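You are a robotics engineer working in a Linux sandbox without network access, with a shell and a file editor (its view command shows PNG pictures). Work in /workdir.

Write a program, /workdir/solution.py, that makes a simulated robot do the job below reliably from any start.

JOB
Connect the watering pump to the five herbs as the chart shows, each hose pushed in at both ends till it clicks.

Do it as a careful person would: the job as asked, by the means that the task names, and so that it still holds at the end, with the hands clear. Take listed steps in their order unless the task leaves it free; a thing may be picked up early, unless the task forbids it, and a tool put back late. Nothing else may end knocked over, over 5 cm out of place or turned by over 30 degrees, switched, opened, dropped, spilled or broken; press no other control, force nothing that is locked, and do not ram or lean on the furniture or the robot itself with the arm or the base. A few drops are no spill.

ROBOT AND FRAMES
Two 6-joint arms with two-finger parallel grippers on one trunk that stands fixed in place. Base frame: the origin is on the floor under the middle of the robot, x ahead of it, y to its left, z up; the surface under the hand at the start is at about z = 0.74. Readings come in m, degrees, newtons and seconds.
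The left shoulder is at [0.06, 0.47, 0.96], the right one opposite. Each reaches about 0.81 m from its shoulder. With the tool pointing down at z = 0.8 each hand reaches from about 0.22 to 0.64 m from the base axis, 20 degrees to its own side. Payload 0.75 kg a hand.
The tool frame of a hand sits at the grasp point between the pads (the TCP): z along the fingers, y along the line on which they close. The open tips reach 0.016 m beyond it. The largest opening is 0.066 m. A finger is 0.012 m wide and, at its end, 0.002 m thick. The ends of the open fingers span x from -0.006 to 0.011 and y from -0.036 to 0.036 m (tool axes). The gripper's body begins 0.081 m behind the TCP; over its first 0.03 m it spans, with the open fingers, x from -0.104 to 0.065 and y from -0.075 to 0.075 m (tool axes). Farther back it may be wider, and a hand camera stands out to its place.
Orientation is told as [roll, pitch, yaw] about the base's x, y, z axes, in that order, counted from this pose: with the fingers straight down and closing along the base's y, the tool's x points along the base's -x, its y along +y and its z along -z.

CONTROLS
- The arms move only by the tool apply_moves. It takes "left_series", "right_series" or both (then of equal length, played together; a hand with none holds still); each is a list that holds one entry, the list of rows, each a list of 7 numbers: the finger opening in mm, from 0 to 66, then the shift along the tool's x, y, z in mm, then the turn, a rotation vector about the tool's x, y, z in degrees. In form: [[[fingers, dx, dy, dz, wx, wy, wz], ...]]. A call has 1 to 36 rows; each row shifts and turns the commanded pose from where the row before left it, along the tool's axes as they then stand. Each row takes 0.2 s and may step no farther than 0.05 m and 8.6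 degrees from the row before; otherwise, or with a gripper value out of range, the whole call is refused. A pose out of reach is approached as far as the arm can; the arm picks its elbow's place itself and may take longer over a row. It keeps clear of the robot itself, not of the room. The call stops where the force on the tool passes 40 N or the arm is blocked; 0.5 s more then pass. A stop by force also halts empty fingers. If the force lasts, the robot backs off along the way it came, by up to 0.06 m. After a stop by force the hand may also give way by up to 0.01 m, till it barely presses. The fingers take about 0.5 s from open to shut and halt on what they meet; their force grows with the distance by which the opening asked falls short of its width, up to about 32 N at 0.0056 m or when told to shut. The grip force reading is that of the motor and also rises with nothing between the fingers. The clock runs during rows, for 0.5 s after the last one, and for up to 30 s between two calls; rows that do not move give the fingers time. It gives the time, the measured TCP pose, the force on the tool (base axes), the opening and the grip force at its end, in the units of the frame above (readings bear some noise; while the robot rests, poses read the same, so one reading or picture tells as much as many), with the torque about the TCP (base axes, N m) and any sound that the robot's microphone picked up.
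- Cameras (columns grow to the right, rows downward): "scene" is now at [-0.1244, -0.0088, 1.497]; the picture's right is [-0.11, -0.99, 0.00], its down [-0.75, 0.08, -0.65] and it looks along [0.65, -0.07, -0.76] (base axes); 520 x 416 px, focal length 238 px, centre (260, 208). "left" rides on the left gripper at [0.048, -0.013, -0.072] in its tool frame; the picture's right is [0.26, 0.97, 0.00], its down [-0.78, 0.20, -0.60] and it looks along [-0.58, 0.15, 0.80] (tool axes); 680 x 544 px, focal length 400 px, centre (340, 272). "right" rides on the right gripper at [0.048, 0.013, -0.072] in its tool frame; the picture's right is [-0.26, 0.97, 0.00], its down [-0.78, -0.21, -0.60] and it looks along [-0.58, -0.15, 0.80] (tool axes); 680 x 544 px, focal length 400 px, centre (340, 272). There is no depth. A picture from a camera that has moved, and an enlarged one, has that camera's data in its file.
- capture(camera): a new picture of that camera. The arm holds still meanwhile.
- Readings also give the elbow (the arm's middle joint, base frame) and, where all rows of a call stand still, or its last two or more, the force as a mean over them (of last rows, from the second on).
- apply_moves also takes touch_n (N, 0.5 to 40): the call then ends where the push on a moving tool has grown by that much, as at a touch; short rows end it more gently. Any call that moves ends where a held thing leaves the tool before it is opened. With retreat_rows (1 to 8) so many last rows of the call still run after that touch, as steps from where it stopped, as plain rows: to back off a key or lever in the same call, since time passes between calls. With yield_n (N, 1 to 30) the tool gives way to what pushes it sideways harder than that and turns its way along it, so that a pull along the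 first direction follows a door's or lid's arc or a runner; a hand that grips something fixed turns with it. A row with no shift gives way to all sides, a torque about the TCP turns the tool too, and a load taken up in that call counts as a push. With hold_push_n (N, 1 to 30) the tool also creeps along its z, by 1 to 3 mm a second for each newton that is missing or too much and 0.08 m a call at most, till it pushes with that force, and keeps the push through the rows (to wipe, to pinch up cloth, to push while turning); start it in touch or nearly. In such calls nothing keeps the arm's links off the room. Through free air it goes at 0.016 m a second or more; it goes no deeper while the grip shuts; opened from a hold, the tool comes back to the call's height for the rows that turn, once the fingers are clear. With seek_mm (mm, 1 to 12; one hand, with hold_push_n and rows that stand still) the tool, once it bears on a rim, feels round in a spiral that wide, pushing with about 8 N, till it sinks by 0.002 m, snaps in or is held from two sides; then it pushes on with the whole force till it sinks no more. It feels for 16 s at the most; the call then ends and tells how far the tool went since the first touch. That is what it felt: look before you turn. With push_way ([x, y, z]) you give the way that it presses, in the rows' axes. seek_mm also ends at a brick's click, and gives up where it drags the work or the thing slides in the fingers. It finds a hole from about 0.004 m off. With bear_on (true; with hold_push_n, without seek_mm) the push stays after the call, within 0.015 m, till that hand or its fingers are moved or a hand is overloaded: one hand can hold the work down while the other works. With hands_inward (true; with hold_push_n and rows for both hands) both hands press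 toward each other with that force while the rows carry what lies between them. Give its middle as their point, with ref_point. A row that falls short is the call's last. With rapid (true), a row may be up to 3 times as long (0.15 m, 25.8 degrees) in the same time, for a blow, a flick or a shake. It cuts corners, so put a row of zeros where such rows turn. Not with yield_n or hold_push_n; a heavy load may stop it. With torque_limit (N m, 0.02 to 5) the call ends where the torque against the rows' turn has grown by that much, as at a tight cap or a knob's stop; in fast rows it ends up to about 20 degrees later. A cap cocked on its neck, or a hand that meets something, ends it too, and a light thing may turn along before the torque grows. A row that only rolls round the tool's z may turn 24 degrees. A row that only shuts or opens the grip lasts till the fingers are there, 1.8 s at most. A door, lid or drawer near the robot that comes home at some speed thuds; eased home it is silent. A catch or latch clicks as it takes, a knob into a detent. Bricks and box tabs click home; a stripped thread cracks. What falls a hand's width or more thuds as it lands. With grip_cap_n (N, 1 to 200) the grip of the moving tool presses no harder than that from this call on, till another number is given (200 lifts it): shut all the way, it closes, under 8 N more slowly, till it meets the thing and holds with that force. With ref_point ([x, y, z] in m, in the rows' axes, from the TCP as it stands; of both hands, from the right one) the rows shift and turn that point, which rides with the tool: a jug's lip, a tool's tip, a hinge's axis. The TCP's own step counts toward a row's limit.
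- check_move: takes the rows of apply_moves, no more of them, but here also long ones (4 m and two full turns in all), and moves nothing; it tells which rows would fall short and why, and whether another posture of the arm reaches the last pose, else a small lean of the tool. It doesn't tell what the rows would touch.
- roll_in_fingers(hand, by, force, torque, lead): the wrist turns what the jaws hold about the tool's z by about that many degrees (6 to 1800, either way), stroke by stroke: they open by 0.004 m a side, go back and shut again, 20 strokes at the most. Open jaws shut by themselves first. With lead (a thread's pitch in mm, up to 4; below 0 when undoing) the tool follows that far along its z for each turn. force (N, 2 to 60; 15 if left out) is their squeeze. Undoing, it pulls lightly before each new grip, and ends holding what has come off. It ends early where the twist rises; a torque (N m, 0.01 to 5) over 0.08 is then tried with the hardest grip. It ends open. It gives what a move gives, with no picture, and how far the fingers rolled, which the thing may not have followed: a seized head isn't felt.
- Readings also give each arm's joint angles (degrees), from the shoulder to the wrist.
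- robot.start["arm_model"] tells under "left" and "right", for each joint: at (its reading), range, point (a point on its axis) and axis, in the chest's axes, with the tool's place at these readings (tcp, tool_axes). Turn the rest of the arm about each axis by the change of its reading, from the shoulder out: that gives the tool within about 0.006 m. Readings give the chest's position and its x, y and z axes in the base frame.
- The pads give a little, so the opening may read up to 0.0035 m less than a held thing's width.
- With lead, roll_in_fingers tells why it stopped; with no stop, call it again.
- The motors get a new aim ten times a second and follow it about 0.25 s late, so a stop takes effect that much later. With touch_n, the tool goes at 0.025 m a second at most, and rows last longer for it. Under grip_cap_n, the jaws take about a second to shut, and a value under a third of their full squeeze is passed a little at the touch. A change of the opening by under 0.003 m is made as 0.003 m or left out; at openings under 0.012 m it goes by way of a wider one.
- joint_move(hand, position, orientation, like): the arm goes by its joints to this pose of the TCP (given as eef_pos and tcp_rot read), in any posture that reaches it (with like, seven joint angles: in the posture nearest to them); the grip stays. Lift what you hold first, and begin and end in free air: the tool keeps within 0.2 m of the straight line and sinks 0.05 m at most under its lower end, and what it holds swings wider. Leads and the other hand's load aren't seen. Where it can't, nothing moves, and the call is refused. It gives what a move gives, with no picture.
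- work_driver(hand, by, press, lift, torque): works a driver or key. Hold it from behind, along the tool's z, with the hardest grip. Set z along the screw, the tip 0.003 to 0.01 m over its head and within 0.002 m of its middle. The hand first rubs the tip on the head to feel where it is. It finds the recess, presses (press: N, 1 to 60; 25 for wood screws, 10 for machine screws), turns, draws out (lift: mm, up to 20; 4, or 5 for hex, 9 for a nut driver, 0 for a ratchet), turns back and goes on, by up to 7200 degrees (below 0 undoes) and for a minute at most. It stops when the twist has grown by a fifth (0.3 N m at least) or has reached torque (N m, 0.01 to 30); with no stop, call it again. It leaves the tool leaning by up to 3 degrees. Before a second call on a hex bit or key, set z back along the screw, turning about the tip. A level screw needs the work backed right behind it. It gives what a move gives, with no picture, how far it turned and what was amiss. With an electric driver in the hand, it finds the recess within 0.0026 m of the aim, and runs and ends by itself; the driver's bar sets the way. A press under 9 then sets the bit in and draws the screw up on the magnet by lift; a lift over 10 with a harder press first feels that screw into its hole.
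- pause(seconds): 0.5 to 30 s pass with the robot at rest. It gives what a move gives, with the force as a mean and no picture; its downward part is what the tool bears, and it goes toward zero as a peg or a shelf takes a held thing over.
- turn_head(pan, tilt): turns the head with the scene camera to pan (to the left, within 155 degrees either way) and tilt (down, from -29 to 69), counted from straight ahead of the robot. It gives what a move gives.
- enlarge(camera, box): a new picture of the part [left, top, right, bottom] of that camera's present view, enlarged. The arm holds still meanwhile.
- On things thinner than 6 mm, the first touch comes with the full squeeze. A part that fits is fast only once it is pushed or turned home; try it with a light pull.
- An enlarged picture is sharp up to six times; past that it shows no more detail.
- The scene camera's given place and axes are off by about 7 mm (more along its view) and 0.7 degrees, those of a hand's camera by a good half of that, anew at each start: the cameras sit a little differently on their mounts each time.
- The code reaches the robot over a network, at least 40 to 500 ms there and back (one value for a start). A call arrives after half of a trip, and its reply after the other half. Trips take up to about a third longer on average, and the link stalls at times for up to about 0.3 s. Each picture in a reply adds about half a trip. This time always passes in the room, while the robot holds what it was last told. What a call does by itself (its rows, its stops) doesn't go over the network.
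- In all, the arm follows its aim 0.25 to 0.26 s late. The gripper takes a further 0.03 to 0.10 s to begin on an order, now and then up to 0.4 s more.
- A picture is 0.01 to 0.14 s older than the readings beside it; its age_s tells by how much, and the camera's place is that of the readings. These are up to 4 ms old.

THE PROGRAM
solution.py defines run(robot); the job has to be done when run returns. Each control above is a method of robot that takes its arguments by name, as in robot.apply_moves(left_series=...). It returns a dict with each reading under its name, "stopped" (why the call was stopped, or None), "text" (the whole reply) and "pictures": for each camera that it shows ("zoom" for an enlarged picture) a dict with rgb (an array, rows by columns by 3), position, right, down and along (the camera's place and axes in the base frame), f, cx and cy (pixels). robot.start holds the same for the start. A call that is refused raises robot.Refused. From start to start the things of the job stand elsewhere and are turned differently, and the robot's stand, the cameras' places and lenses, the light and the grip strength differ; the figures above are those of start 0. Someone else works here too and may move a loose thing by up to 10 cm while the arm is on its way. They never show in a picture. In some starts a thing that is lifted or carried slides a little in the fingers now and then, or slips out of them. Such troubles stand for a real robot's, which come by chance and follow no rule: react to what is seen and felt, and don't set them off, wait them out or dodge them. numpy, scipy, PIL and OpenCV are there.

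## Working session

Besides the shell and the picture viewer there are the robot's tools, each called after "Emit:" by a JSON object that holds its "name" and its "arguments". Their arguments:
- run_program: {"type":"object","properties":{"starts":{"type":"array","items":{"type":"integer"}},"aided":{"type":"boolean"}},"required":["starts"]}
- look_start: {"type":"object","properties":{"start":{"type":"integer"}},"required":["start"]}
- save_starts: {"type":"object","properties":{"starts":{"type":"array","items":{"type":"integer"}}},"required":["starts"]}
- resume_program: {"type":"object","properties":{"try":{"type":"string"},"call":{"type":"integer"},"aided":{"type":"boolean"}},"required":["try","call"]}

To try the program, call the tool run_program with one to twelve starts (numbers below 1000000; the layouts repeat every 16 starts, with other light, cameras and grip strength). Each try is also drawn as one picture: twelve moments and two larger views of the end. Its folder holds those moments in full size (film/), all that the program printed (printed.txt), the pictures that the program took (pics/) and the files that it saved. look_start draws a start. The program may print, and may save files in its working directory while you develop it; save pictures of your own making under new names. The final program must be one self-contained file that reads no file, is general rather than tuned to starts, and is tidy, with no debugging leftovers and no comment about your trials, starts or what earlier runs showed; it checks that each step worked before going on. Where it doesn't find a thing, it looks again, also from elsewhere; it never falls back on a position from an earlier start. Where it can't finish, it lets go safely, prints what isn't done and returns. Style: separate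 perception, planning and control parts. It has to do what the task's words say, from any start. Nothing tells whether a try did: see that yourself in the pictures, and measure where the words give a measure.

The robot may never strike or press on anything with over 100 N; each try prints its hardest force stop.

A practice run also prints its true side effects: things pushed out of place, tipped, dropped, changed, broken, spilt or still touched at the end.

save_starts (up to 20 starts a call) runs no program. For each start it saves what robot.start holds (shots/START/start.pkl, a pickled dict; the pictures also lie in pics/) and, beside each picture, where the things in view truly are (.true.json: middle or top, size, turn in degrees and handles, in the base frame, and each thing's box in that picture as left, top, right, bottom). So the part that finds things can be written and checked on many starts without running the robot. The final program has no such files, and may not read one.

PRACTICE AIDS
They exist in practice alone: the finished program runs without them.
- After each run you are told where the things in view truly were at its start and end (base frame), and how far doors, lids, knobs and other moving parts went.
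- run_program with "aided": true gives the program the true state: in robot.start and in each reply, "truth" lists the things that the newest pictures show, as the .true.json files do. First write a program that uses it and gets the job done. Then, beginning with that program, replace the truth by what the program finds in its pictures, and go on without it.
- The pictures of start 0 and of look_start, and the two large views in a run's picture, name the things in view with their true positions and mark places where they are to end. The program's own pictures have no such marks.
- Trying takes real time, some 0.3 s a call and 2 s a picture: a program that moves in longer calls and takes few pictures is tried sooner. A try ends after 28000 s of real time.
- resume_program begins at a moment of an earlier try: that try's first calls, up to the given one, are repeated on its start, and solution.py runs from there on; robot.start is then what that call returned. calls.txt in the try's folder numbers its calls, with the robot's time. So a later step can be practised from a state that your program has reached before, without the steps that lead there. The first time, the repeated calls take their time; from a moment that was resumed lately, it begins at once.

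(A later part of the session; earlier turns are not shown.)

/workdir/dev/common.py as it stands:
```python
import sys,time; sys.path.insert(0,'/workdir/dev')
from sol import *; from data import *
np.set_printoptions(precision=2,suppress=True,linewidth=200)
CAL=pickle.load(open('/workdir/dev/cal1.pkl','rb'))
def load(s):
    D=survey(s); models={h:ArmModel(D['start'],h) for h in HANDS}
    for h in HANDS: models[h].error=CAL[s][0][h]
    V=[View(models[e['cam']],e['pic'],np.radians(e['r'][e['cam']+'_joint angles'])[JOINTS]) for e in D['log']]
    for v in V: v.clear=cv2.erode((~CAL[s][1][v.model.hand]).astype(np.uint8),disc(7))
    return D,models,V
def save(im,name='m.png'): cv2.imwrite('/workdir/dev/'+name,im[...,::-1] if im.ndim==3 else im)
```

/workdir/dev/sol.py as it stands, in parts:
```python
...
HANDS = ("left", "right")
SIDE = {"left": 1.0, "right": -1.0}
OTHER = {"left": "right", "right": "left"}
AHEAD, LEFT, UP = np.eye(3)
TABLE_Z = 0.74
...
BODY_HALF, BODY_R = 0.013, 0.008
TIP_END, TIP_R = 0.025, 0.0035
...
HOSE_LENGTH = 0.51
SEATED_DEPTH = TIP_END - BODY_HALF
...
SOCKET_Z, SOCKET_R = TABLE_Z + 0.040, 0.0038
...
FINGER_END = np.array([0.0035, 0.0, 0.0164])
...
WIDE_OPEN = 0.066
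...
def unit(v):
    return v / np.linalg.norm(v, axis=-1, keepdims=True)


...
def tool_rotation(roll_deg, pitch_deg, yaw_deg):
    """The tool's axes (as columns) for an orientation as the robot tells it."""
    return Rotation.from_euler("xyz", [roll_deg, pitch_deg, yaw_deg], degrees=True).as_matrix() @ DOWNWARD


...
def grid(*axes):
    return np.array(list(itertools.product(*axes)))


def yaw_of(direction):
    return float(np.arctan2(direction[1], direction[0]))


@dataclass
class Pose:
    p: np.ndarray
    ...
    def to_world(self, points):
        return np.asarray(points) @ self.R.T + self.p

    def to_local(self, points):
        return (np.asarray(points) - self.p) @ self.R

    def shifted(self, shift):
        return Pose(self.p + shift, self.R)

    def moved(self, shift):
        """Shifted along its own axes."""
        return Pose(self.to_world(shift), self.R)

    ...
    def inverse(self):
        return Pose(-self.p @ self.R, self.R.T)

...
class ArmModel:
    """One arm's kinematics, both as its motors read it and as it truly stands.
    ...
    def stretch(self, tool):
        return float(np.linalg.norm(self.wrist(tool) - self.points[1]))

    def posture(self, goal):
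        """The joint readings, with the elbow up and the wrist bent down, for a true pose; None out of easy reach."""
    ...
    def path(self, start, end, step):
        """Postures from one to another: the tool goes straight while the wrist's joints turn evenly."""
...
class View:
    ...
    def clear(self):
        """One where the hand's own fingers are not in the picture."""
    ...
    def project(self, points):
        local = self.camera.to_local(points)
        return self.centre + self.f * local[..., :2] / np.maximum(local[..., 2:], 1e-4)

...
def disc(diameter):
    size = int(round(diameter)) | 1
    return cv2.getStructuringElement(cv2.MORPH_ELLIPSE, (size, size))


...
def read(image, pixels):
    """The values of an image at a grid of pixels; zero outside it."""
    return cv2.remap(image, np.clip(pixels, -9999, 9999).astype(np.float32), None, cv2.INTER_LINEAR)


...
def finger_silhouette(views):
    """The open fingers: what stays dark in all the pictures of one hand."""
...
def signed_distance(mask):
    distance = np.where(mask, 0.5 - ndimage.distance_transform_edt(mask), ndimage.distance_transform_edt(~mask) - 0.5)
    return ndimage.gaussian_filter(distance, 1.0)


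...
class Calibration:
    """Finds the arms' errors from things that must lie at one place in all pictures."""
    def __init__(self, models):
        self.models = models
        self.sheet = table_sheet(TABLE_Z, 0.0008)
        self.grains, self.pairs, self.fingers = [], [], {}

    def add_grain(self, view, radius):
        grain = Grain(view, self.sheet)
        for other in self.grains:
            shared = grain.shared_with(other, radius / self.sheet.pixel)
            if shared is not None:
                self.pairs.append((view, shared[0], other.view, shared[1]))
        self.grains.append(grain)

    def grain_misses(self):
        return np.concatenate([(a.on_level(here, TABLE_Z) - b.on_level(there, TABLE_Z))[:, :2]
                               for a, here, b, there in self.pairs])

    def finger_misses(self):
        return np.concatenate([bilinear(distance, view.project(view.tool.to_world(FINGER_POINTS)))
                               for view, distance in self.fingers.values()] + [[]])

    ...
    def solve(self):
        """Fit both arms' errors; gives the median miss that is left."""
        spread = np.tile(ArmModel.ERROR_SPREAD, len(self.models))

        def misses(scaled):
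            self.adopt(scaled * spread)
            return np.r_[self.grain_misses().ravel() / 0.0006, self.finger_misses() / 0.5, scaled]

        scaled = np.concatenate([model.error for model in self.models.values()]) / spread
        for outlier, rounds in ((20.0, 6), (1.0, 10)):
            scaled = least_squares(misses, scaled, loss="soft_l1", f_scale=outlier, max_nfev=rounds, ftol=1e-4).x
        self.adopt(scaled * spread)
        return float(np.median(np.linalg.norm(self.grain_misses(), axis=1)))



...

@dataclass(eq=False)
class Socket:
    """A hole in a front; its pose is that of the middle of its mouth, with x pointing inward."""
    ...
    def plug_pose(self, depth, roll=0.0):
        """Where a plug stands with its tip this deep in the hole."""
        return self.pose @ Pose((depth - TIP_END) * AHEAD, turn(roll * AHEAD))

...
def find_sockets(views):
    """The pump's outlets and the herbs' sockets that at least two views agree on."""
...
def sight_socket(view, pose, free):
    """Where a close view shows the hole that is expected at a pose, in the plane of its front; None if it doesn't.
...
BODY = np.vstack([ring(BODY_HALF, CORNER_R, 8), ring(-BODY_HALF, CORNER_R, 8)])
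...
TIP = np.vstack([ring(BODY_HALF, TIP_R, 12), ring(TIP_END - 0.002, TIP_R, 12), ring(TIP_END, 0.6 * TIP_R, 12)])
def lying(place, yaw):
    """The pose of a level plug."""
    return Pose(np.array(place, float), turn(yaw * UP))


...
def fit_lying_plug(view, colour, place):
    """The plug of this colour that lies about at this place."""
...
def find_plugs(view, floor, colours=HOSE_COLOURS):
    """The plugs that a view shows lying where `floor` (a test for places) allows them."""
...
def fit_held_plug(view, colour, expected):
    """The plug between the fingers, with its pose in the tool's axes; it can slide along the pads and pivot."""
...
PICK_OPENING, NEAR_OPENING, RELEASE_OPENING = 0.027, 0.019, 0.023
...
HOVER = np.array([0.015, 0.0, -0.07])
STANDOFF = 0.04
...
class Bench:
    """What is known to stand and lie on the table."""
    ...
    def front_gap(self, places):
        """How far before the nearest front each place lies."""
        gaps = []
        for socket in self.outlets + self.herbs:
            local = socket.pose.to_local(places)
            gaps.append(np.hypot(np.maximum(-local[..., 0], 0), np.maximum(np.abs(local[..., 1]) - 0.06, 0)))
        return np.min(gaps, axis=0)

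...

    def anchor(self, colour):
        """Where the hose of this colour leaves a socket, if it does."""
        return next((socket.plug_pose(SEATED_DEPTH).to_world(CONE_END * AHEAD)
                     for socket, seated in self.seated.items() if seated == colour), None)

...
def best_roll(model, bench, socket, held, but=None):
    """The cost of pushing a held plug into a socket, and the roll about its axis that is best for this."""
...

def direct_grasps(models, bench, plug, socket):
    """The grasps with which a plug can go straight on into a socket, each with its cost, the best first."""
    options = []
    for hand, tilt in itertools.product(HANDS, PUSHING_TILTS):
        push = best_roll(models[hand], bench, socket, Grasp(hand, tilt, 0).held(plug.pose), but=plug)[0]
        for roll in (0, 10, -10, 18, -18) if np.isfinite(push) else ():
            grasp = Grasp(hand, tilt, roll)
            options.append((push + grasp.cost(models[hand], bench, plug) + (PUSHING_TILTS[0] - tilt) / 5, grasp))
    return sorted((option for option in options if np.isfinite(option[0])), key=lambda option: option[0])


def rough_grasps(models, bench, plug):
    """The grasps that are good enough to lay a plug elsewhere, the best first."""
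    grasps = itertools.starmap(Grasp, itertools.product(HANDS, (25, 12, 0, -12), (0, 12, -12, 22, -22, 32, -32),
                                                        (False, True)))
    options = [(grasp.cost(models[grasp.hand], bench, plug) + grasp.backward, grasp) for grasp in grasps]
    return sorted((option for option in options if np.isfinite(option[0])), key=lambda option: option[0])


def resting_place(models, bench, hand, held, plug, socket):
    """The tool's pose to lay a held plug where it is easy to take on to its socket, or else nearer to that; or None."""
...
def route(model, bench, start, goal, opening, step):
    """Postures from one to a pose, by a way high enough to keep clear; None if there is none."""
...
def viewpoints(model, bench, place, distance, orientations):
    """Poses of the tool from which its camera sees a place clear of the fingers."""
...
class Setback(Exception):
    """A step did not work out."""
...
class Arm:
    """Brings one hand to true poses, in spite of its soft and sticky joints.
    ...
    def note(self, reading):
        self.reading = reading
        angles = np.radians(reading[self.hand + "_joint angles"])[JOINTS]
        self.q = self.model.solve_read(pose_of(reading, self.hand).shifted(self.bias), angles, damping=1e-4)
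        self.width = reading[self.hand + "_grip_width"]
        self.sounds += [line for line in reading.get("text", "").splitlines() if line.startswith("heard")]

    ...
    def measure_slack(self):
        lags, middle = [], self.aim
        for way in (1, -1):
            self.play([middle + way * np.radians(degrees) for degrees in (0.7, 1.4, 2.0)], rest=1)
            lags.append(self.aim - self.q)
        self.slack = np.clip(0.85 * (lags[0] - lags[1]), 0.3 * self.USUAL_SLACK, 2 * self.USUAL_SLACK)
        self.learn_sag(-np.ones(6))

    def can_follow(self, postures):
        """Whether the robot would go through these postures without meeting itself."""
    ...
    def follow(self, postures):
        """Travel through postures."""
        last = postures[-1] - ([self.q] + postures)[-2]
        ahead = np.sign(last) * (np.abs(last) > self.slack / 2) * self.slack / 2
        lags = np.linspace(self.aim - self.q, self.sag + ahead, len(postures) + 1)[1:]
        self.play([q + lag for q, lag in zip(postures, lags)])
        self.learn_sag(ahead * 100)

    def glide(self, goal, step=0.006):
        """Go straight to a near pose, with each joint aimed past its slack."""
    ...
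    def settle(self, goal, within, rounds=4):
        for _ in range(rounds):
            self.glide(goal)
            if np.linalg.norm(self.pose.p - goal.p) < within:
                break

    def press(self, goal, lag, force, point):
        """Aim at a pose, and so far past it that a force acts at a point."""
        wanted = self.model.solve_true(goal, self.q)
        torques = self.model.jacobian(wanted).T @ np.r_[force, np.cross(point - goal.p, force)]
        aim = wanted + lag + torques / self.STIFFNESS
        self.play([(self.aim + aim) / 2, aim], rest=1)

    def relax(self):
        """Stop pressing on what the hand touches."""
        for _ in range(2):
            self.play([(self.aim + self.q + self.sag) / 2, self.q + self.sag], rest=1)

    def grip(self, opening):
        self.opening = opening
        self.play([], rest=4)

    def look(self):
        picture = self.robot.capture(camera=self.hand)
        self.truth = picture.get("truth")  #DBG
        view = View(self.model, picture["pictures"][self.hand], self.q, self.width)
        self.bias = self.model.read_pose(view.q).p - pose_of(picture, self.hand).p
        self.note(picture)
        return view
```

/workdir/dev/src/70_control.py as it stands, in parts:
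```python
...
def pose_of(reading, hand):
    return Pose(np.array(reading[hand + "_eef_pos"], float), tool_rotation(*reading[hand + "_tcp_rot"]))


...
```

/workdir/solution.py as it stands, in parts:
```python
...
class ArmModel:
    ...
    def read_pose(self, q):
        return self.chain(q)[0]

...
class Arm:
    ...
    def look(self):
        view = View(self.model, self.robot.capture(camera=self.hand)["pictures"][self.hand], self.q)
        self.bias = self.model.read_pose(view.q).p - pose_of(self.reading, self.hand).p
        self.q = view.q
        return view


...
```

```bash
cd /workdir/dev; cat > src/55_chart.py <<'E'


def read_chart(outlets, herbs):
    return [(c, outlets[i], herbs[j]) for c, (i, j) in dict(red=(0, 2), blue=(1, 0), yellow=(2, 4), black=(3, 1), green=(4, 3)).items()]
E
cat > src/80_job.py <<'E'


# ================================================================ the job

# Places and orientations of the left hand; the right hand takes their mirror images.
PARKED = ((0.30, 0.42, 1.02), (0, 0, 0))
SURVEY = (((0.30, 0.10, 0.98), (0, 0, -15)), ((0.28, 0.05, 0.90), (-10, -20, 10)), ((0.28, 0.22, 0.90), (15, -20, -20)),
          ((0.30, 0.25, 0.90), (0, -10, 90)), ((0.30, 0.15, 0.95), (0, 10, 50)), ((0.36, 0.12, 0.98), (0, 30, 0)),
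          ((0.36, 0.38, 0.98), (0, 30, 0)), ((0.30, 0.36, 0.98), (0, 0, 0)))
DOWNWARD_LOOKS = ((0, 20, 0), (0, 10, 40), (0, 10, -40), (0, 0, 0), (0, 0, 80), (0, 0, -80), (0, -15, 0))
ENTRY_OFFSETS = ((0, 0), (0, 1.6), (0, -1.6), (1.8, 0), (-1.8, 0), (0, 3.2), (0, -3.2))


def mirrored(hand, place, orientation):
    side = SIDE[hand]
    return Pose(np.multiply(place, [1, side, 1]), tool_rotation(*np.multiply(orientation, [side, 1, side])))


class Job:
    def __init__(self, robot):
        self.models = {hand: ArmModel(robot.start, hand) for hand in HANDS}
        self.arms = {hand: Arm(robot, self.models[hand]) for hand in HANDS}
        self.bench = Bench([], [])
        self.parked = set()

    # ------------------------------------------------------------ moving about

    def travel(self, arm, goal, step=0.035):
        way = route(arm.model, self.bench, arm.q, goal, arm.width, step)
        if way is None:
            raise Setback(f"the {arm.hand} hand cannot reach there")
        self.parked.discard(arm.hand)
        arm.follow(way)

    def park(self, hand):
        if hand not in self.parked:
            self.travel(self.arms[hand], mirrored(hand, *PARKED))
            self.parked.add(hand)

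    def use(self, hand):
        """The arm of this hand, with the other one out of its way."""
        self.park(OTHER[hand])
        return self.arms[hand]

    def withdraw(self, arm, distance=0.06):
        """Draw the fingers back along themselves."""
        start = arm.pose
        arm.glide(start.moved([0, 0, -0.012]))
        arm.glide(start.moved([0, 0, -distance]), step=0.015)

    # ------------------------------------------------------------ looking

    def survey(self):
        calibration, views = Calibration(self.models), []
        for hand in HANDS:
            arm, own = self.use(hand), []
            for stop in SURVEY:
                self.travel(arm, mirrored(hand, *stop))
                own.append(arm.look())
            arm.measure_slack()
            dbg("slack", np.degrees(arm.slack))  #DBG
            calibration.add_fingers(own)
            views += own
        for view in views:
            calibration.add_grain(view, 0.06)
        miss = calibration.solve()
        dbg("calibration", miss * 1000, np.abs(calibration.finger_misses()).mean())  #DBG
        self.bench = Bench(*find_sockets(views))
        for view in views:
            self.bench.note(plugs_in(view, self.bench))
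        dbg("sockets", len(self.bench.outlets), len(self.bench.herbs), self.bench.outlets[2].pose.p * 1000, "plugs", len(self.bench.loose))  #DBG

    def locate(self, colour, socket):
        """Look for the loose plug of this colour that lies nearest to a socket."""
        for count, (place, tries) in enumerate(search_places(self.bench, colour, socket)):
            hand = "left" if place[1] > 0 else "right"
            for tool in itertools.islice(viewpoints(self.models[hand], self.bench, place, 0.26, DOWNWARD_LOOKS), tries):
                arm = self.use(hand)
                arm.opening = WIDE_OPEN
                self.travel(arm, tool)
                seen = plugs_in(arm.look(), self.bench)
                self.bench.note(seen)
                dbg("locate", colour, place * 1000, [(p.colour[:3], *(p.pose.p[:2] * 1000).astype(int).tolist(), round(p.quality, 2)) for p in seen])  #DBG
                nearest = self.bench.nearest(colour, socket)
                fresh = [plug for plug in self.bench.loose if plug.colour == colour and plug in seen]
                if nearest in fresh or (fresh and count > 4):
                    return nearest if nearest in fresh else fresh[0]
        raise Setback(f"no loose {colour} plug is in sight")

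    def check_hold(self, arm, held):
        """Look at the plug in the fingers; gives the view, and the plug as it now sits there."""
        view = arm.look()
        seen = fit_held_plug(view, held.colour, held.pose)
        dbg("held", held_text(seen.pose), "q %.2f" % seen.quality, "w", arm.width, true_held(arm, view, seen))  #DBG
        if not 1.4 * BODY_R < arm.width < 2.4 * BODY_R or seen.quality < 0.15:
            raise Setback(f"the {held.colour} plug is not between the fingers")
        return view, seen

    # ------------------------------------------------------------ handling plugs

    def feasible(self, options, plug):
        """The first of the grasps that the robot can reach without meeting itself, or None."""
        for _, grasp in options[:6]:
            arm, tool = self.arms[grasp.hand], grasp.tool(plug.pose, PICK_OPENING)
            above, down = arm.model.posture(tool.moved(HOVER)), arm.model.posture(tool)
            self.use(grasp.hand).opening = PICK_OPENING
            if arm.can_follow(arm.model.path(arm.q, above, 0.1)[-30:] + [down]):
                return grasp
        return None

    def pick(self, grasp, plug):
        """Take a plug; gives it with its pose in the tool's axes."""
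        arm = self.use(grasp.hand)
        arm.opening = PICK_OPENING
        self.travel(arm, grasp.tool(plug.pose, PICK_OPENING).moved(HOVER))
        for back in (0.024, 0.009):
            seen = fit_lying_plug(arm.look(), plug.colour, plug.pose.p)
            dbg("pick sees", (seen.pose.p - plug.pose.p) * 1000, "yaw %.1f q %.2f" % (np.degrees(yaw_of(seen.axis)), seen.quality), true_plug(arm, seen.colour, seen.pose.p))  #DBG
            if seen.quality < 0.35 or seen.axis @ plug.axis < 0.95:
                raise Setback(f"the {plug.colour} plug does not lie where it lay")
            plug.pose = seen.pose
            arm.glide(grasp.tool(plug.pose, PICK_OPENING).moved([0, 0, -back]), step=0.015)
        arm.glide(grasp.tool(plug.pose, PICK_OPENING).moved([0, 0, -0.003]))
        arm.settle(grasp.tool(plug.pose, PICK_OPENING), within=0.001, rounds=2)
        dbg("down", arm.pose.to_local(grasp.tool(plug.pose, PICK_OPENING).p) * 1000)  #DBG
        if grasp.roll_deg:
            arm.grip(NEAR_OPENING)
            arm.glide(grasp.tool(plug.pose, 2 * BODY_R))
        arm.grip(0.0)
        place = arm.pose.to_local(plug.pose.p) * [1, 0, 1]
        dbg("grip", arm.width, held_text(Pose(place, grasp.held(plug.pose).R)))  #DBG
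        if not 1.6 * BODY_R < arm.width < 2.15 * BODY_R:
            raise Setback(f"the fingers did not close on the {plug.colour} plug alone")
        self.withdraw(arm)
        return self.check_hold(arm, Plug(plug.colour, Pose(place, grasp.held(plug.pose).R), 1.0))[1]

    def lay_down(self, arm, held, plug, socket):
        tool = resting_place(self.models, self.bench, arm.hand, held.pose, plug, socket)
        if tool is None:
            raise Setback(f"there is no room to lay the {held.colour} plug")
        self.travel(arm, tool.shifted(0.05 * UP), step=0.025)
        arm.glide(tool.shifted(0.006 * UP), step=0.012)
        arm.glide(tool)
        plug.pose = lying(*[(arm.pose @ held.pose).p, yaw_of(arm.pose.R @ held.axis)])
        dbg("laid", plug.pose.p * 1000)  #DBG
        arm.grip(PICK_OPENING)
        self.withdraw(arm)

    def line_up(self, arm, held, socket, roll, rays):
        """Bring a held plug just before a socket; gives the socket and the plug as last seen."""
        target = socket
        for gap, rise in ((STANDOFF, 0.03), (0.028, 0.0), (0.015, 0.0)):
            tool = (target.plug_pose(-gap, roll) @ held.pose.inverse()).shifted(rise * UP)
            if rise:
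                self.travel(arm, tool, step=0.025)
            else:
                arm.glide(tool, step=0.01)
            view, held = self.check_hold(arm, held)
            sight = sight_socket(view, target.pose, beside_plug(view, held.pose))
            if sight is not None:
                rays.append((view.camera.p, unit(sight - view.camera.p)))
                target = Socket(Pose(fuse_sights(socket.pose.p, rays), socket.pose.R))
            dbg("sight", None if sight is None else socket.pose.to_local(sight) * 1000, "fused", socket.pose.to_local(target.pose.p) * 1000)  #DBG
        if not rays:
            raise Setback("the socket is not where it was")
        return target, held

    def enter(self, arm, held, target, roll):
        """Feed the plug's tip into the hole; gives the joints' lag on the way in, or None if the tip met the rim."""
        def tool(depth):
            return target.plug_pose(depth, roll) @ held.pose.inverse()

        def tip():
            return target.pose.to_local((arm.pose @ held.pose).to_world(TIP_END * AHEAD))

        for depth in (-0.010, -0.006, -0.004, -0.003, -0.0025, -0.002):
            arm.glide(tool(depth))
            dbg("  glide", tip() * 1000)  #DBG
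            if depth > -0.005 and np.linalg.norm(tip()[1:]) < 0.0006:
                break
        lag = arm.aim - arm.q
        for depth, force in ((0.001, 0), (0.005, 0), (0.005, 4)):
            arm.press(tool(depth), lag, force * target.pose.R[:, 0], target.pose.p)
            dbg("  enter", tip() * 1000, arm.reading[arm.hand + "_wrist_force"])  #DBG
            if tip()[0] > 0.0035:
                return lag
        return None

    def push_home(self, arm, held, target, lag):
        """Push harder and harder till the plug clicks."""
        inward, entered = target.pose.R[:, 0], arm.pose
        arm.sounds.clear()
        for force in (4, 8, 12, 16, 20, 24, 27, 30):
            goal = entered.shifted(inward * ((arm.pose.p - entered.p) @ inward + 0.001))
            arm.press(goal, lag, force * inward, target.pose.p)
            dbg("  push", force, target.pose.to_local((arm.pose @ held.pose).to_world(TIP_END * AHEAD)) * 1000, arm.reading[arm.hand + "_wrist_force"], arm.sounds)  #DBG
            if any("snap" in sound for sound in arm.sounds):
                break
        arm.relax()
        dbg("  relaxed", target.pose.to_local((arm.pose @ held.pose).to_world(TIP_END * AHEAD)) * 1000, arm.reading[arm.hand + "_wrist_force"], arm.sounds)  #DBG
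        return any("snap" in sound for sound in arm.sounds)

    def insert(self, arm, held, socket, roll):
        rays = []
        for offset in ENTRY_OFFSETS:
            target, held = self.line_up(arm, held, socket, roll, rays)
            target = Socket(target.pose.moved(np.r_[0, offset] / 1000))
            lag = self.enter(arm, held, target, roll)
            if lag is not None and self.push_home(arm, held, target, lag):
                arm.grip(RELEASE_OPENING)
                self.withdraw(arm)
                return
            arm.relax()
            arm.glide(arm.pose.shifted(-0.025 * socket.pose.R[:, 0]))
        raise Setback(f"the {held.colour} plug does not go in")

    def recover(self, arm):
        """Back away, lay down what the hand holds, and rise."""
        if arm.opening == 0 and arm.width > BODY_R:
            back = max(0.0, 0.08 - self.bench.front_gap(arm.pose.p))
            arm.glide(arm.pose.shifted(-back * self.bench.outlets[0].pose.R[:, 0]), step=0.01)
            arm.glide(arm.pose.shifted(min(0.0, TABLE_Z + 0.024 - arm.pose.p[2]) * UP), step=0.01)
        arm.grip(PICK_OPENING)
        self.withdraw(arm)

    def connect(self, colour, socket):
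        """Put a plug of this colour into a socket; tells whether it clicked home."""
        for _ in range(8):
            try:
                plug = self.locate(colour, socket)
                grasp = (self.feasible(direct_grasps(self.models, self.bench, plug, socket), plug)
                         or self.feasible(rough_grasps(self.models, self.bench, plug), plug))
                dbg("PLAN", colour, socket.pose.p * 1000, plug.pose.p * 1000, grasp, "t", self.arms["left"].reading["time"], self.arms["right"].reading["time"])  #DBG
                if grasp is None:
                    raise Setback(f"the {colour} plug cannot be reached")
                arm, held = self.arms[grasp.hand], self.pick(grasp, plug)
                cost, roll = best_roll(arm.model, self.bench, socket, held.pose, but=plug)
                dbg("roll %.0f cost %.1f" % (np.degrees(roll), cost))  #DBG
                if np.isfinite(cost) and fit_to_push(held.pose):
                    self.insert(arm, held, socket, roll)
                    self.bench.loose.remove(plug)
                    self.bench.seated[socket] = colour
                    dbg("DONE", colour)  #DBG
                    return True
                self.lay_down(arm, held, plug, socket)
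            except Setback as setback:
                print(f"Trying again: {setback}.")
                dbg("SETBACK", setback)  #DBG
                for hand in set(HANDS) - self.parked:
                    self.recover(self.arms[hand])
        return False

    def run(self):
        self.survey()
        chart = read_chart(self.bench.outlets, self.bench.herbs)
        for colour, outlet, herb in hose_order(self.bench, chart):
            for socket in (herb, outlet):
                if not self.connect(colour, socket):
                    print(f"Not done: {colour}")
        for hand in HANDS:
            self.park(hand)


def run(robot):
    Job(robot).run()
E
cat > src/99_dbg.py <<'E'
#DBGFILE


np.set_printoptions(precision=1, suppress=True, linewidth=200)
LOG = []


def dbg(*a):
    if not LOG:
        LOG.append(open("out.txt", "w"))
    print(*a, file=LOG[0], flush=True)


def held_text(pose):
    a = pose.R[:, 0]
    return "x %.1f z %.1f tilt %.1f" % (pose.p[0] * 1000, pose.p[2] * 1000, np.degrees(np.arctan2(a[2], -a[0])))


def true_plug(arm, colour, near):
    L = [t for t in arm.truth or [] if t["name"] == colour + " plug"]
    if not L:
        return ""
    t = min(L, key=lambda t: np.linalg.norm(np.array(t["centre"]) - near))
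    return "| truth-est %s yaw %s tilt %s" % ((np.array(t["centre"]) - near) * 1000, t.get("yaw"), t.get("tilt"))


HELD = []


def true_held(arm, view, seen):
    import pickle
    pose = view.tool @ seen.pose
    HELD.append(dict(hand=arm.hand, q=view.q, f=view.f, centre=view.centre, error=arm.model.error, rgb=cv2.imencode(".png", view.rgb)[1], width=arm.width, colour=seen.colour, held=(seen.pose.p, seen.pose.R), truth=arm.truth, time=arm.reading["time"]))
    if arm.truth:
        with open("held.pkl", "ab") as f:
            pickle.dump(HELD[-1], f)
    return true_plug(arm, seen.colour, pose.p) + " pitch %.1f" % np.degrees(np.arcsin(pose.R[2, 0]))
E
cat > build.py <<'E'
# build.py [dev|final|exp.py]
import glob,sys,re
mode=sys.argv[1] if len(sys.argv)>1 else ''
parts=[open(f).read() for f in sorted(glob.glob('/workdir/dev/src/*.py'))]
src=''.join(parts)
open('/workdir/dev/sol.py','w').write(src)
if mode=='final':
    src=''.join(l for p in parts if not p.startswith('#DBGFILE') for l in p.splitlines(True) if not l.rstrip().endswith('#DBG'))
    open('/workdir/solution.py','w').write(src)
elif mode=='dev': open('/workdir/solution.py','w').write(src)
elif mode: open('/workdir/solution.py','w').write(src+open(mode).read())
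E
python - <<'E'
p='/workdir/dev/src/30_calib.py'; s=open(p).read()
s=s.replace('''    def grain_misses(self):''','''    def add_fingers(self, views):
        """Take the outline of the open fingers from several views of one hand."""
        silhouette = finger_silhouette(views)
        self.fingers.append((views[0], signed_distance(silhouette)))
        for view in views:
            view.clear = cv2.erode((~silhouette).astype(np.uint8), disc(7))

    def grain_misses(self):''')
s=s.replace("self.grains, self.pairs, self.fingers = [], [], {}","self.grains, self.pairs, self.fingers = [], [], []")
s=s.replace("for view, distance in self.fingers.values()] + [[]])","for view, distance in self.fingers])")
s=s.replace("for outlier, rounds in ((20.0, 6), (1.0, 10)):","for outlier, rounds in ((20.0, 8), (1.0, 20)):")
open(p,'w').write(s)

p='/workdir/dev/src/40_sockets.py'; s=open(p).read()
s+='''

def fuse_sights(known, rays):
    """The likeliest place of a hole that was known roughly and then seen along rays; later rays count more."""
    weight = np.diag(1 / np.array([0.0015, 0.0015, 0.0008]) ** 2)
    pull = weight @ known
    for age, (origin, ray) in enumerate(reversed(rays)):
        across = (np.eye(3) - np.outer(ray, ray)) / (0.0003 + 0.0002 * age) ** 2
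        weight, pull = weight + across, pull + across @ origin
    return np.linalg.solve(weight, pull)
'''
open(p,'w').write(s)

p='/workdir/dev/src/50_plugs.py'; s=open(p).read()
s=s.replace('''@dataclass
class Plug:''','''@dataclass(eq=False)
class Plug:''')
s+='''

def beside_plug(view, held):
    """One where a view shows neither the fingers nor the plug that they hold."""
    free = view.clear.copy()
    for part in (BODY, TIP):
        hull = cv2.convexHull(view.project((view.tool @ held).to_world(part)).astype(np.float32))
        cv2.fillConvexPoly(free, np.round(hull).astype(np.int32), 0)
    return cv2.erode(free, disc(5))


def plugs_in(view, bench):
    """The loose plugs in a view; those in the sockets are left out."""
    seated = [(colour, unit(socket.plug_pose(SEATED_DEPTH).p - view.camera.p)) for socket, colour in bench.seated.items()]
    return [plug for plug in find_plugs(view, bench.floor)
            if not any(colour == plug.colour and np.linalg.norm(np.cross(ray, plug.pose.p - view.camera.p)) < 0.02
                       for colour, ray in seated)]
'''
open(p,'w').write(s)

p='/workdir/dev/src/60_plan.py'; s=open(p).read()
s=s.replace('''    def anchor(self, colour):''','''    def note(self, plugs):
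        """Take in plugs that were just seen; each replaces the nearest one that is too many or too close."""
        for plug in sorted(plugs, key=lambda plug: plug.quality):
            alike = sorted((other for other in self.loose if other.colour == plug.colour),
                           key=lambda other: np.linalg.norm(other.pose.p - plug.pose.p))
            count = len(alike) + list(self.seated.values()).count(plug.colour)
            if alike and (count >= 2 or np.linalg.norm(alike[0].pose.p - plug.pose.p) < 0.04):
                self.loose.remove(alike[0])
            elif count >= 2:
                continue
            self.loose.append(plug)

    def nearest(self, colour, socket):
        return min((plug for plug in self.loose if plug.colour == colour),
                   key=lambda plug: np.linalg.norm(plug.pose.p - socket.pose.p), default=None)

    def anchor(self, colour):''')
s=s.replace('''def direct_grasps(''','''def fit_to_push(held):
    """Whether a plug sits in the fingers so that it can be pushed into a socket."""
    tilt_deg = np.degrees(np.arctan2(held.R[2, 0], -held.R[0, 0]))
    along, _, depth = held.to_local(FINGER_END) * [1, 1, -1]
    return 16 < tilt_deg < 40 and -0.009 < along < 0.007 and -0.001 < abs(depth) < 0.012


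def direct_grasps(''')
s+='''

def search_places(bench, colour, socket):
    """Where to look for a plug, the likeliest place first, and from how many sides."""
    known, anchor = bench.nearest(colour, socket), bench.anchor(colour)
    likely = known.pose.p if known else socket.pose.to_world([-0.12, 0, TABLE_Z - SOCKET_Z])
    if anchor is not None and np.linalg.norm(likely - anchor) > HOSE_LENGTH:
        likely = (anchor + HOSE_LENGTH * unit(likely - anchor)) * [1, 1, 0] + TABLE_Z * UP
    spread = grid([0.25, 0.40], np.arange(-0.525, 0.55, 0.15), [TABLE_Z])
    spread = sorted(spread, key=lambda place: np.linalg.norm(place - likely))
    return [(likely, 2)] + [(place, 1) for place in spread[:6]] + [(place, 3) for place in spread]


def hose_order(bench, chart):
    """The hoses that lie nearest to the fronts come first, before others hang over them."""
    return sorted(chart, key=lambda row: min([bench.front_gap(plug.pose.p) for plug in bench.loose
                                              if plug.colour == row[0]] + [1.0]))
'''
open(p,'w').write(s)
E
python build.py dev; cat > t13.py <<'E'
from common import *
D,models,V=load(0)
for h in HANDS:
    models[h].error[:]=0
    for st in SURVEY+(PARKED,): print(h,st,(lambda q: q if q is None else np.degrees(q))(models[h].posture(mirrored(h,*st))),models[h].stretch(mirrored(h,*st)))
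E
python t13.py
```

```text
left ((0.3, 0.1, 0.98), (0, 0, -15)) [57.04 17.12 82.38  0.03 80.53 41.99] 0.49282887798558545
left ((0.28, 0.05, 0.9), (-10, -20, 10)) [ 69.62  19.77  97.48 -22.65  50.99  90.37] 0.4422008911257952
left ((0.28, 0.22, 0.9), (15, -20, -20)) [ 63.08   1.53 124.63 -30.78  54.02  64.11] 0.33266438161334005
left ((0.3, 0.25, 0.9), (0, -10, 90)) [ 46.7    6.46 114.59  -7.43  66.41 140.08] 0.37565876769612183
left ((0.3, 0.15, 0.95), (0, 10, 50)) [48.21  9.92 99.29 10.61 69.67 94.57] 0.4356236238984405
left ((0.36, 0.12, 0.98), (0, 30, 0)) [ 41.2   37.98  53.36  20.67 110.87  44.77] 0.5654170395251017
left ((0.36, 0.38, 0.98), (0, 30, 0)) [ 12.7   12.45  94.47   6.48 102.44  12.39] 0.4529991813139095
left ((0.3, 0.36, 0.98), (0, 0, 0)) [ 24.65 -15.66 122.17   0.02  73.53  24.6 ] 0.34348906633663645
left ((0.3, 0.42, 1.02), (0, 0, 0)) [ 11.8  -21.01 119.01   0.01  82.04  11.75] 0.35712252000806805
right ((0.3, 0.1, 0.98), (0, 0, -15)) [57.02 17.09 82.44  0.03 80.51 41.97] 0.49256881507846634
right ((0.28, 0.05, 0.9), (-10, -20, 10)) [ 69.61  19.73  97.58 -22.67  50.94  90.37] 0.4418933572638194
right ((0.28, 0.22, 0.9), (15, -20, -20)) [ 63.04   1.5  124.69 -30.8   53.99  64.09] 0.33238557489467624
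right ((0.3, 0.25, 0.9), (0, -10, 90)) [ 46.71   6.42 114.66  -7.43  66.38 140.08] 0.37547936655419695
right ((0.3, 0.15, 0.95), (0, 10, 50)) [48.2   9.87 99.36 10.61 69.65 94.55] 0.4353931129666971
right ((0.36, 0.12, 0.98), (0, 30, 0)) [ 41.19  37.94  53.43  20.66 110.86  44.74] 0.5651922975606322
right ((0.36, 0.38, 0.98), (0, 30, 0)) [ 12.67  12.46  94.47   6.45 102.44  12.36] 0.4529007046139448
right ((0.3, 0.36, 0.98), (0, 0, 0)) [ 24.6  -15.66 122.19   0.02  73.51  24.54] 0.3433447969245422
right ((0.3, 0.42, 1.02), (0, 0, 0)) [ 11.74 -21.   119.01   0.01  82.03  11.69] 0.3570364032106057
```

Emit:
{"name": "run_program", "arguments": {"starts": [0], "aided": true}}

```text
start 0: the program crashed; ended at 5 s after 3 calls; force stops 0; side effects: none; picture: runs/016_start0/film.png
truly, at the start (base frame, m): red hose middle [0.392, 0.049, 0.744]; red plug middle [0.351, 0.32, 0.748], turned 5.0 degrees; red plug middle [0.438, -0.221, 0.748], turned 19.0 degrees; blue hose middle [0.219, 0.039, 0.743]; blue plug middle [0.215, 0.318, 0.748], turned 16.0 degrees; blue plug middle [0.224, -0.239, 0.748], turned 34.0 degrees; yellow hose middle [0.319, -0.089, 0.743]; yellow plug middle [0.305, 0.189, 0.748], turned 18.0 degrees; yellow plug middle [0.333, -0.368, 0.748], turned 26.0 degrees; black hose middle [0.38, -0.028, 0.743]; black plug middle [0.392, 0.248, 0.748], turned 27.0 degrees; black plug middle [0.391, -0.304, 0.748], turned 19.0 degrees; green hose middle [0.252, -0.039, 0.743]; green plug middle [0.259, 0.24, 0.748], turned 17.0 degrees; green plug middle [0.245, -0.317, 0.748], turned 15.0 degrees
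truly, at the end (base frame, m): red hose middle [0.392, 0.049, 0.744]; red plug middle [0.351, 0.32, 0.748], turned 5.0 degrees; red plug middle [0.438, -0.221, 0.748], turned 19.0 degrees; blue hose middle [0.219, 0.039, 0.743]; blue plug middle [0.224, -0.239, 0.748], turned 34.0 degrees; yellow hose middle [0.319, -0.089, 0.743]; yellow plug middle [0.305, 0.189, 0.748], turned 18.0 degrees; yellow plug middle [0.333, -0.368, 0.748], turned 26.0 degrees; black hose middle [0.38, -0.028, 0.743]; black plug middle [0.392, 0.248, 0.748], turned 27.0 degrees; black plug middle [0.391, -0.304, 0.748], turned 19.0 degrees; green hose middle [0.252, -0.039, 0.743]; green plug middle [0.259, 0.24, 0.748], turned 17.0 degrees; green plug middle [0.245, -0.317, 0.748], turned 15.0 degrees
Traceback (most recent call last):
  File "solution.py", line 1427, in run
    Job(robot).run()
    ~~~~~~~~~~~~~~^^
  File "solution.py", line 1416, in run
    self.survey()
    ~~~~~~~~~~~^^
  File "solution.py", line 1221, in survey
    own.append(arm.look())
               ~~~~~~~~^^
  File "solution.py", line 1160, in look
    self.bias = self.model.read_pose(view.q).p - pose_of(picture, self.hand).p
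                                                 ~~~~~~~^^^^^^^^^^^^^^^^^^^^
  File "solution.py", line 1038, in pose_of
    return Pose(np.array(reading[hand + "_eef_pos"], float), tool_rotation(*reading[hand + "_tcp_rot"]))
                         ~~~~~~~^^^^^^^^^^^^^^^^^^^
KeyError: 'left_eef_pos'
```

```bash
cd /workdir/dev; python - <<'E'
p='/workdir/dev/src/70_control.py'; s=open(p).read()
s=s.replace('''        self.bias = self.model.read_pose(view.q).p - pose_of(picture, self.hand).p
        self.note(picture)
''','''        self.bias = self.model.read_pose(view.q).p - pose_of(self.reading, self.hand).p
        self.q = view.q
''')
open(p,'w').write(s)
E
python build.py dev; wc -l ../solution.py
```

```text
1464 ../solution.py
```

Emit:
{"name": "run_program", "arguments": {"starts": [0], "aided": true}}

```text
start 0: the program ran to its end; ended at 2389 s after 1780 calls; force stops 0; side effects: none; picture: runs/017_start0/film.png
truly, at the start (base frame, m): red hose middle [0.392, 0.049, 0.744]; red plug middle [0.351, 0.32, 0.748], turned 5.0 degrees; red plug middle [0.438, -0.221, 0.748], turned 19.0 degrees; blue hose middle [0.219, 0.039, 0.743]; blue plug middle [0.215, 0.318, 0.748], turned 16.0 degrees; blue plug middle [0.224, -0.239, 0.748], turned 34.0 degrees; yellow hose middle [0.319, -0.089, 0.743]; yellow plug middle [0.305, 0.189, 0.748], turned 18.0 degrees; yellow plug middle [0.333, -0.368, 0.748], turned 26.0 degrees; black hose middle [0.38, -0.028, 0.743]; black plug middle [0.392, 0.248, 0.748], turned 27.0 degrees; black plug middle [0.391, -0.304, 0.748], turned 19.0 degrees; green hose middle [0.252, -0.039, 0.743]; green plug middle [0.259, 0.24, 0.748], turned 17.0 degrees; green plug middle [0.245, -0.317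, 0.748], turned 15.0 degrees
truly, at the end (base frame, m): red hose middle [0.336, -0.067, 0.755]; red plug middle [0.468, 0.072, 0.78], turned -57.0 degrees; red plug middle [0.468, -0.195, 0.78], turned 92.0 degrees; blue hose middle [0.21, 0.039, 0.743]; blue plug middle [0.215, 0.317, 0.748], turned 1.0 degrees; yellow hose middle [0.368, -0.192, 0.757]; yellow plug middle [0.468, 0.0, 0.78], turned 82.0 degrees; yellow plug middle [0.468, -0.395, 0.78], turned 91.0 degrees; black hose middle [0.345, 0.029, 0.767]; black plug middle [0.468, 0.195, 0.78], turned -39.0 degrees; black plug middle [0.441, -0.078, 0.748], turned 75.0 degrees; green hose middle [0.299, -0.191, 0.752]; green plug middle [0.4, -0.08, 0.748], turned 81.0 degrees; green plug middle [0.468, -0.295, 0.78], turned 96.0 degrees
Trying again: the red plug does not go in.
Trying again: the left arm stopped: stopped in row 3 (left hand): the arm was blocked; the commanded pose is now the measured one.
Trying again: the red plug does not go in.
Trying again: the right arm stopped: stopped in row 3 (right hand): the arm was blocked; the commanded pose is now the measured one.
Trying again: the green plug does not go in.
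Trying again: the green plug does not go in.
Trying again: the right arm stopped: stopped in row 3 (right hand): the arm was blocked; the commanded pose is now the measured one.
Not done: green
Trying again: the blue plug cannot be reached.
Trying again: the blue plug cannot be reached.
Trying again: the blue plug cannot be reached.
Trying again: the blue plug cannot be reached.
Trying again: the blue plug cannot be reached.
Trying again: the blue plug cannot be reached.
Trying again: the blue plug cannot be reached.
Trying again: the blue plug cannot be reached.
Not done: blue
Trying again: the blue plug cannot be reached.
Trying again: the blue plug cannot be reached.
Trying again: the blue plug cannot be reached.
Trying again: the blue plug cannot be reached.
Trying again: the blue plug cannot be reached.
Trying again: the blue plug cannot be reached.
Trying again: the blue plug cannot be reached.
Trying again: the blue plug cannot be reached.
Not done: blue
```

```bash
cd /workdir/runs/017_start0; wc out.txt; head -90 out.txt | cut -c1-210
```

```text
 1319 18510 94816 out.txt
slack [0.1 0.6 0.9 0.2 0.2 0.2]
slack [0.4 1.  0.7 0.2 0.2 0. ]
calibration 0.3953300924939454 0.12460651418087436
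sockets 5 5 [480.9   4.8 780. ] plugs 10
locate red [ 442.6 -215.   748. ] [('red', 443, -215, 0.89), ('yel', 339, -361, 0.6), ('bla', 396, -298, 0.6)]
PLAN red [ 483.4 -190.   780. ] [ 443.  -215.6  748. ] Grasp(hand='right', tilt_deg=27, roll_deg=18, backward=False) t 29.9 76.5
pick sees [-0.4  0.4  0. ] yaw -91.5 q 0.90 | truth-est [-4.6 -5.8  0. ] yaw 19.0 tilt 90
pick sees [ 0.4 -0.6  0. ] yaw -92.5 q 0.90 | truth-est [-5.  -5.2  0. ] yaw 19.0 tilt 90
down [ 0.7  0.1 -0.8]
grip 0.0156 x 2.5 z 15.1 tilt 27.0
held x 2.0 z 15.6 tilt 27.0 q 0.51 w 0.0156 | truth-est [-3.9 -5.3  0. ] yaw -105.0 tilt 90 pitch -0.2
roll 0 cost 0.0
held x 2.3 z 15.7 tilt 23.0 q 0.48 w 0.0156 | truth-est [-4.1 -3.7  0.7] yaw 92.0 tilt 90 pitch 4.2
sight None fused [0. 0. 0.]
held x 2.2 z 15.2 tilt 26.0 q 0.55 w 0.0156 | truth-est [-4.1 -4.5 -0.5] yaw 79.0 tilt 87 pitch -2.7
sight [0.  0.  0.8] fused [ 0.7 -0.1  0.4]
held x 2.2 z 15.2 tilt 26.0 q 0.55 w 0.0156 | truth-est [-4.  -4.7  0.3] yaw 86.0 tilt 89 pitch -0.4
sight [0.7 0.1 0.6] fused [0.8 0.1 0.4]
  glide [-11.1   0.4  -0.6]
  glide [-6.2 -1.   0.5]
  glide [-2.8  0.  -0.2]
  enter [ 1.  -0.2  0.3] [-4.7, -3.9, 1.7]
  enter [2.8 0.4 0.1] [-6.9, -4.2, 2.7]
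  enter [4.2 0.5 0.1] [-8.1, -2.3, 2.3]
  push 4 [4.4 0.4 0. ] [-9.5, -3.2, 0.2] []
  push 8 [6.2 0.5 0. ] [-10.4, -4.2, -0.3] []
  push 12 [ 8.   0.4 -0.2] [-16.4, -5.0, 1.3] []
  push 16 [ 8.9  0.5 -0.3] [-20.8, -4.6, 0.1] []
  push 20 [11.   0.8 -0.3] [-20.4, -2.4, -2.5] []
  push 24 [13.2  0.8 -0.4] [-25.5, -4.2, -3.6] ['heard: snap']
  relaxed [13.  -0.1  0.3] [-2.3, -1.2, -0.1] ['heard: snap']
DONE red
locate red [350.  309.2 740. ] [('red', 341, 283, 0.89), ('yel', 304, 190, 0.82), ('gre', 257, 240, 0.68), ('bla', 390, 251, 0.6)]
PLAN red [479.9  76.9 780. ] [341.6 283.6 748. ] Grasp(hand='left', tilt_deg=27, roll_deg=0, backward=False) t 138.9 137.1
pick sees [ 0.6 -0.4  0. ] yaw 84.5 q 0.96 | truth-est [ 2.8 -1.2  0. ] yaw -5.0 tilt 90
pick sees [-0.4  0.6  0. ] yaw 86.0 q 0.95 | truth-est [ 3.2 -1.8  0. ] yaw -5.0 tilt 90
down [ 0.  -0.3 -0.3]
grip 0.0147 x 3.8 z 10.7 tilt 27.0
held x 4.7 z 10.2 tilt 29.0 q 0.59 w 0.0147 | truth-est [ 1.8 -1.1  0.4] yaw 167.0 tilt 90 pitch -2.2
roll 0 cost 0.5
held x 4.3 z 11.4 tilt 29.0 q 0.43 w 0.0147 | truth-est [ 1.2 -3.7  0.9] yaw 5.0 tilt 93 pitch 0.5
sight None fused [0. 0. 0.]
held x 3.9 z 11.6 tilt 28.0 q 0.51 w 0.0147 | truth-est [ 0.7 -4.1  0.5] yaw 1.0 tilt 93 pitch 1.3
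sight [-0.   0.3 -0.1] fused [-0.1  0.2 -0. ]
held x 3.5 z 12.8 tilt 27.0 q 0.40 w 0.0147 | truth-est [-0.1 -4.6  2.3] yaw 17.0 tilt 91 pitch 0.7
sight [-0.1  0.2 -0.2] fused [-0.2  0.2 -0.1]
  glide [-9.5 -0.1 -0.7]
  glide [-6.1 -0.5 -0.1]
  glide [-4.3 -1.2 -0.4]
  glide [-2.6  1.6 -0.5]
  glide [-1.5  1.4  0.6]
  glide [-1.2  1.1 -0.7]
  enter [-3.   0.6 -3. ] [-3.6, 3.2, 1.7]
  enter [-1.5  0.4 -5.1] [-5.7, 6.5, 1.6]
  enter [ 1.   2.7 -4.7] [-6.7, 5.7, 2.5]
held x 4.2 z 11.2 tilt 28.0 q 0.46 w 0.0147 | truth-est [ 1.5 -4.5  0.4] yaw -36.0 tilt 90 pitch -1.0
sight None fused [0. 0. 0.]
held x 3.5 z 12.4 tilt 28.0 q 0.43 w 0.0147 | truth-est [-0.1 -3.8  1.7] yaw -12.0 tilt 92 pitch 0.2
sight [0.  0.  0.2] fused [0.1 0.1 0. ]
held x 4.2 z 11.2 tilt 28.0 q 0.51 w 0.0147 | truth-est [ 1.9 -4.5  0.4] yaw 7.0 tilt 92 pitch 0.2
sight [0.1 0.  0.1] fused [0.1 0.1 0.1]
  glide [-10.1   0.2   0.1]
  glide [-6.2 -0.1  0.4]
  glide [-3.4 -0.  -0.6]
  enter [-0.5 -2.2 -0.7] [-7.0, 7.5, 2.8]
  enter [-0.6 -3.7 -1.6] [-9.0, 8.3, 1.9]
  enter [-0.7 -3.6 -1.6] [-13.4, 8.7, 1.8]
held x 4.2 z 11.0 tilt 28.0 q 0.43 w 0.0147 | truth-est [ 1.1 -4.1  0.6] yaw 19.0 tilt 91 pitch 0.1
sight None fused [0. 0. 0.]
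held x 3.8 z 12.2 tilt 28.0 q 0.44 w 0.0147 | truth-est [ 0.5 -4.   1.4] yaw -17.0 tilt 91 pitch 0.1
sight [-0.   0.1  0.3] fused [0.2 0.1 0.1]
held x 4.1 z 11.4 tilt 28.0 q 0.50 w 0.0147 | truth-est [ 1.  -4.5  0.5] yaw -1.0 tilt 92 pitch 0.2
sight [0.2 0.  0.1] fused [0.2 0.1 0.1]
  glide [-10.5   0.6   0.1]
  glide [-6.   0.4  0.1]
  glide [-4.  -0.  -1.1]
  glide [-3.1 -0.  -0.9]
  glide [-1.1 -1.1  1.2]
  glide [-2.5 -0.   0.4]
  enter [-0.1  0.3 -0.3] [-5.2, 6.4, 1.9]
  enter [ 1.5 -0.  -0. ] [-8.1, 7.0, 3.5]
  enter [2.5 0.4 0.1] [-8.8, 6.9, 1.8]
held x 4.2 z 11.3 tilt 28.0 q 0.44 w 0.0147 | truth-est [ 1.3 -4.5  0.9] yaw 6.0 tilt 91 pitch -0.2
sight None fused [0. 0. 0.]
held x 4.0 z 11.8 tilt 28.0 q 0.51 w 0.0147 | truth-est [ 0.6 -4.7  1.1] yaw -18.0 tilt 92 pitch 0.5
sight [ 0.   0.2 -0. ] fused [0.1 0.1 0. ]
held x 4.1 z 11.4 tilt 28.0 q 0.50 w 0.0147 | truth-est [ 1.4 -4.6  1. ] yaw 1.0 tilt 91 pitch -0.0
sight [ 0.1 -0.1  0.1] fused [ 0.1 -0.   0.1]
  glide [-11.2  -2.1  -0.3]
  glide [-6.1  1.5 -0.6]
```

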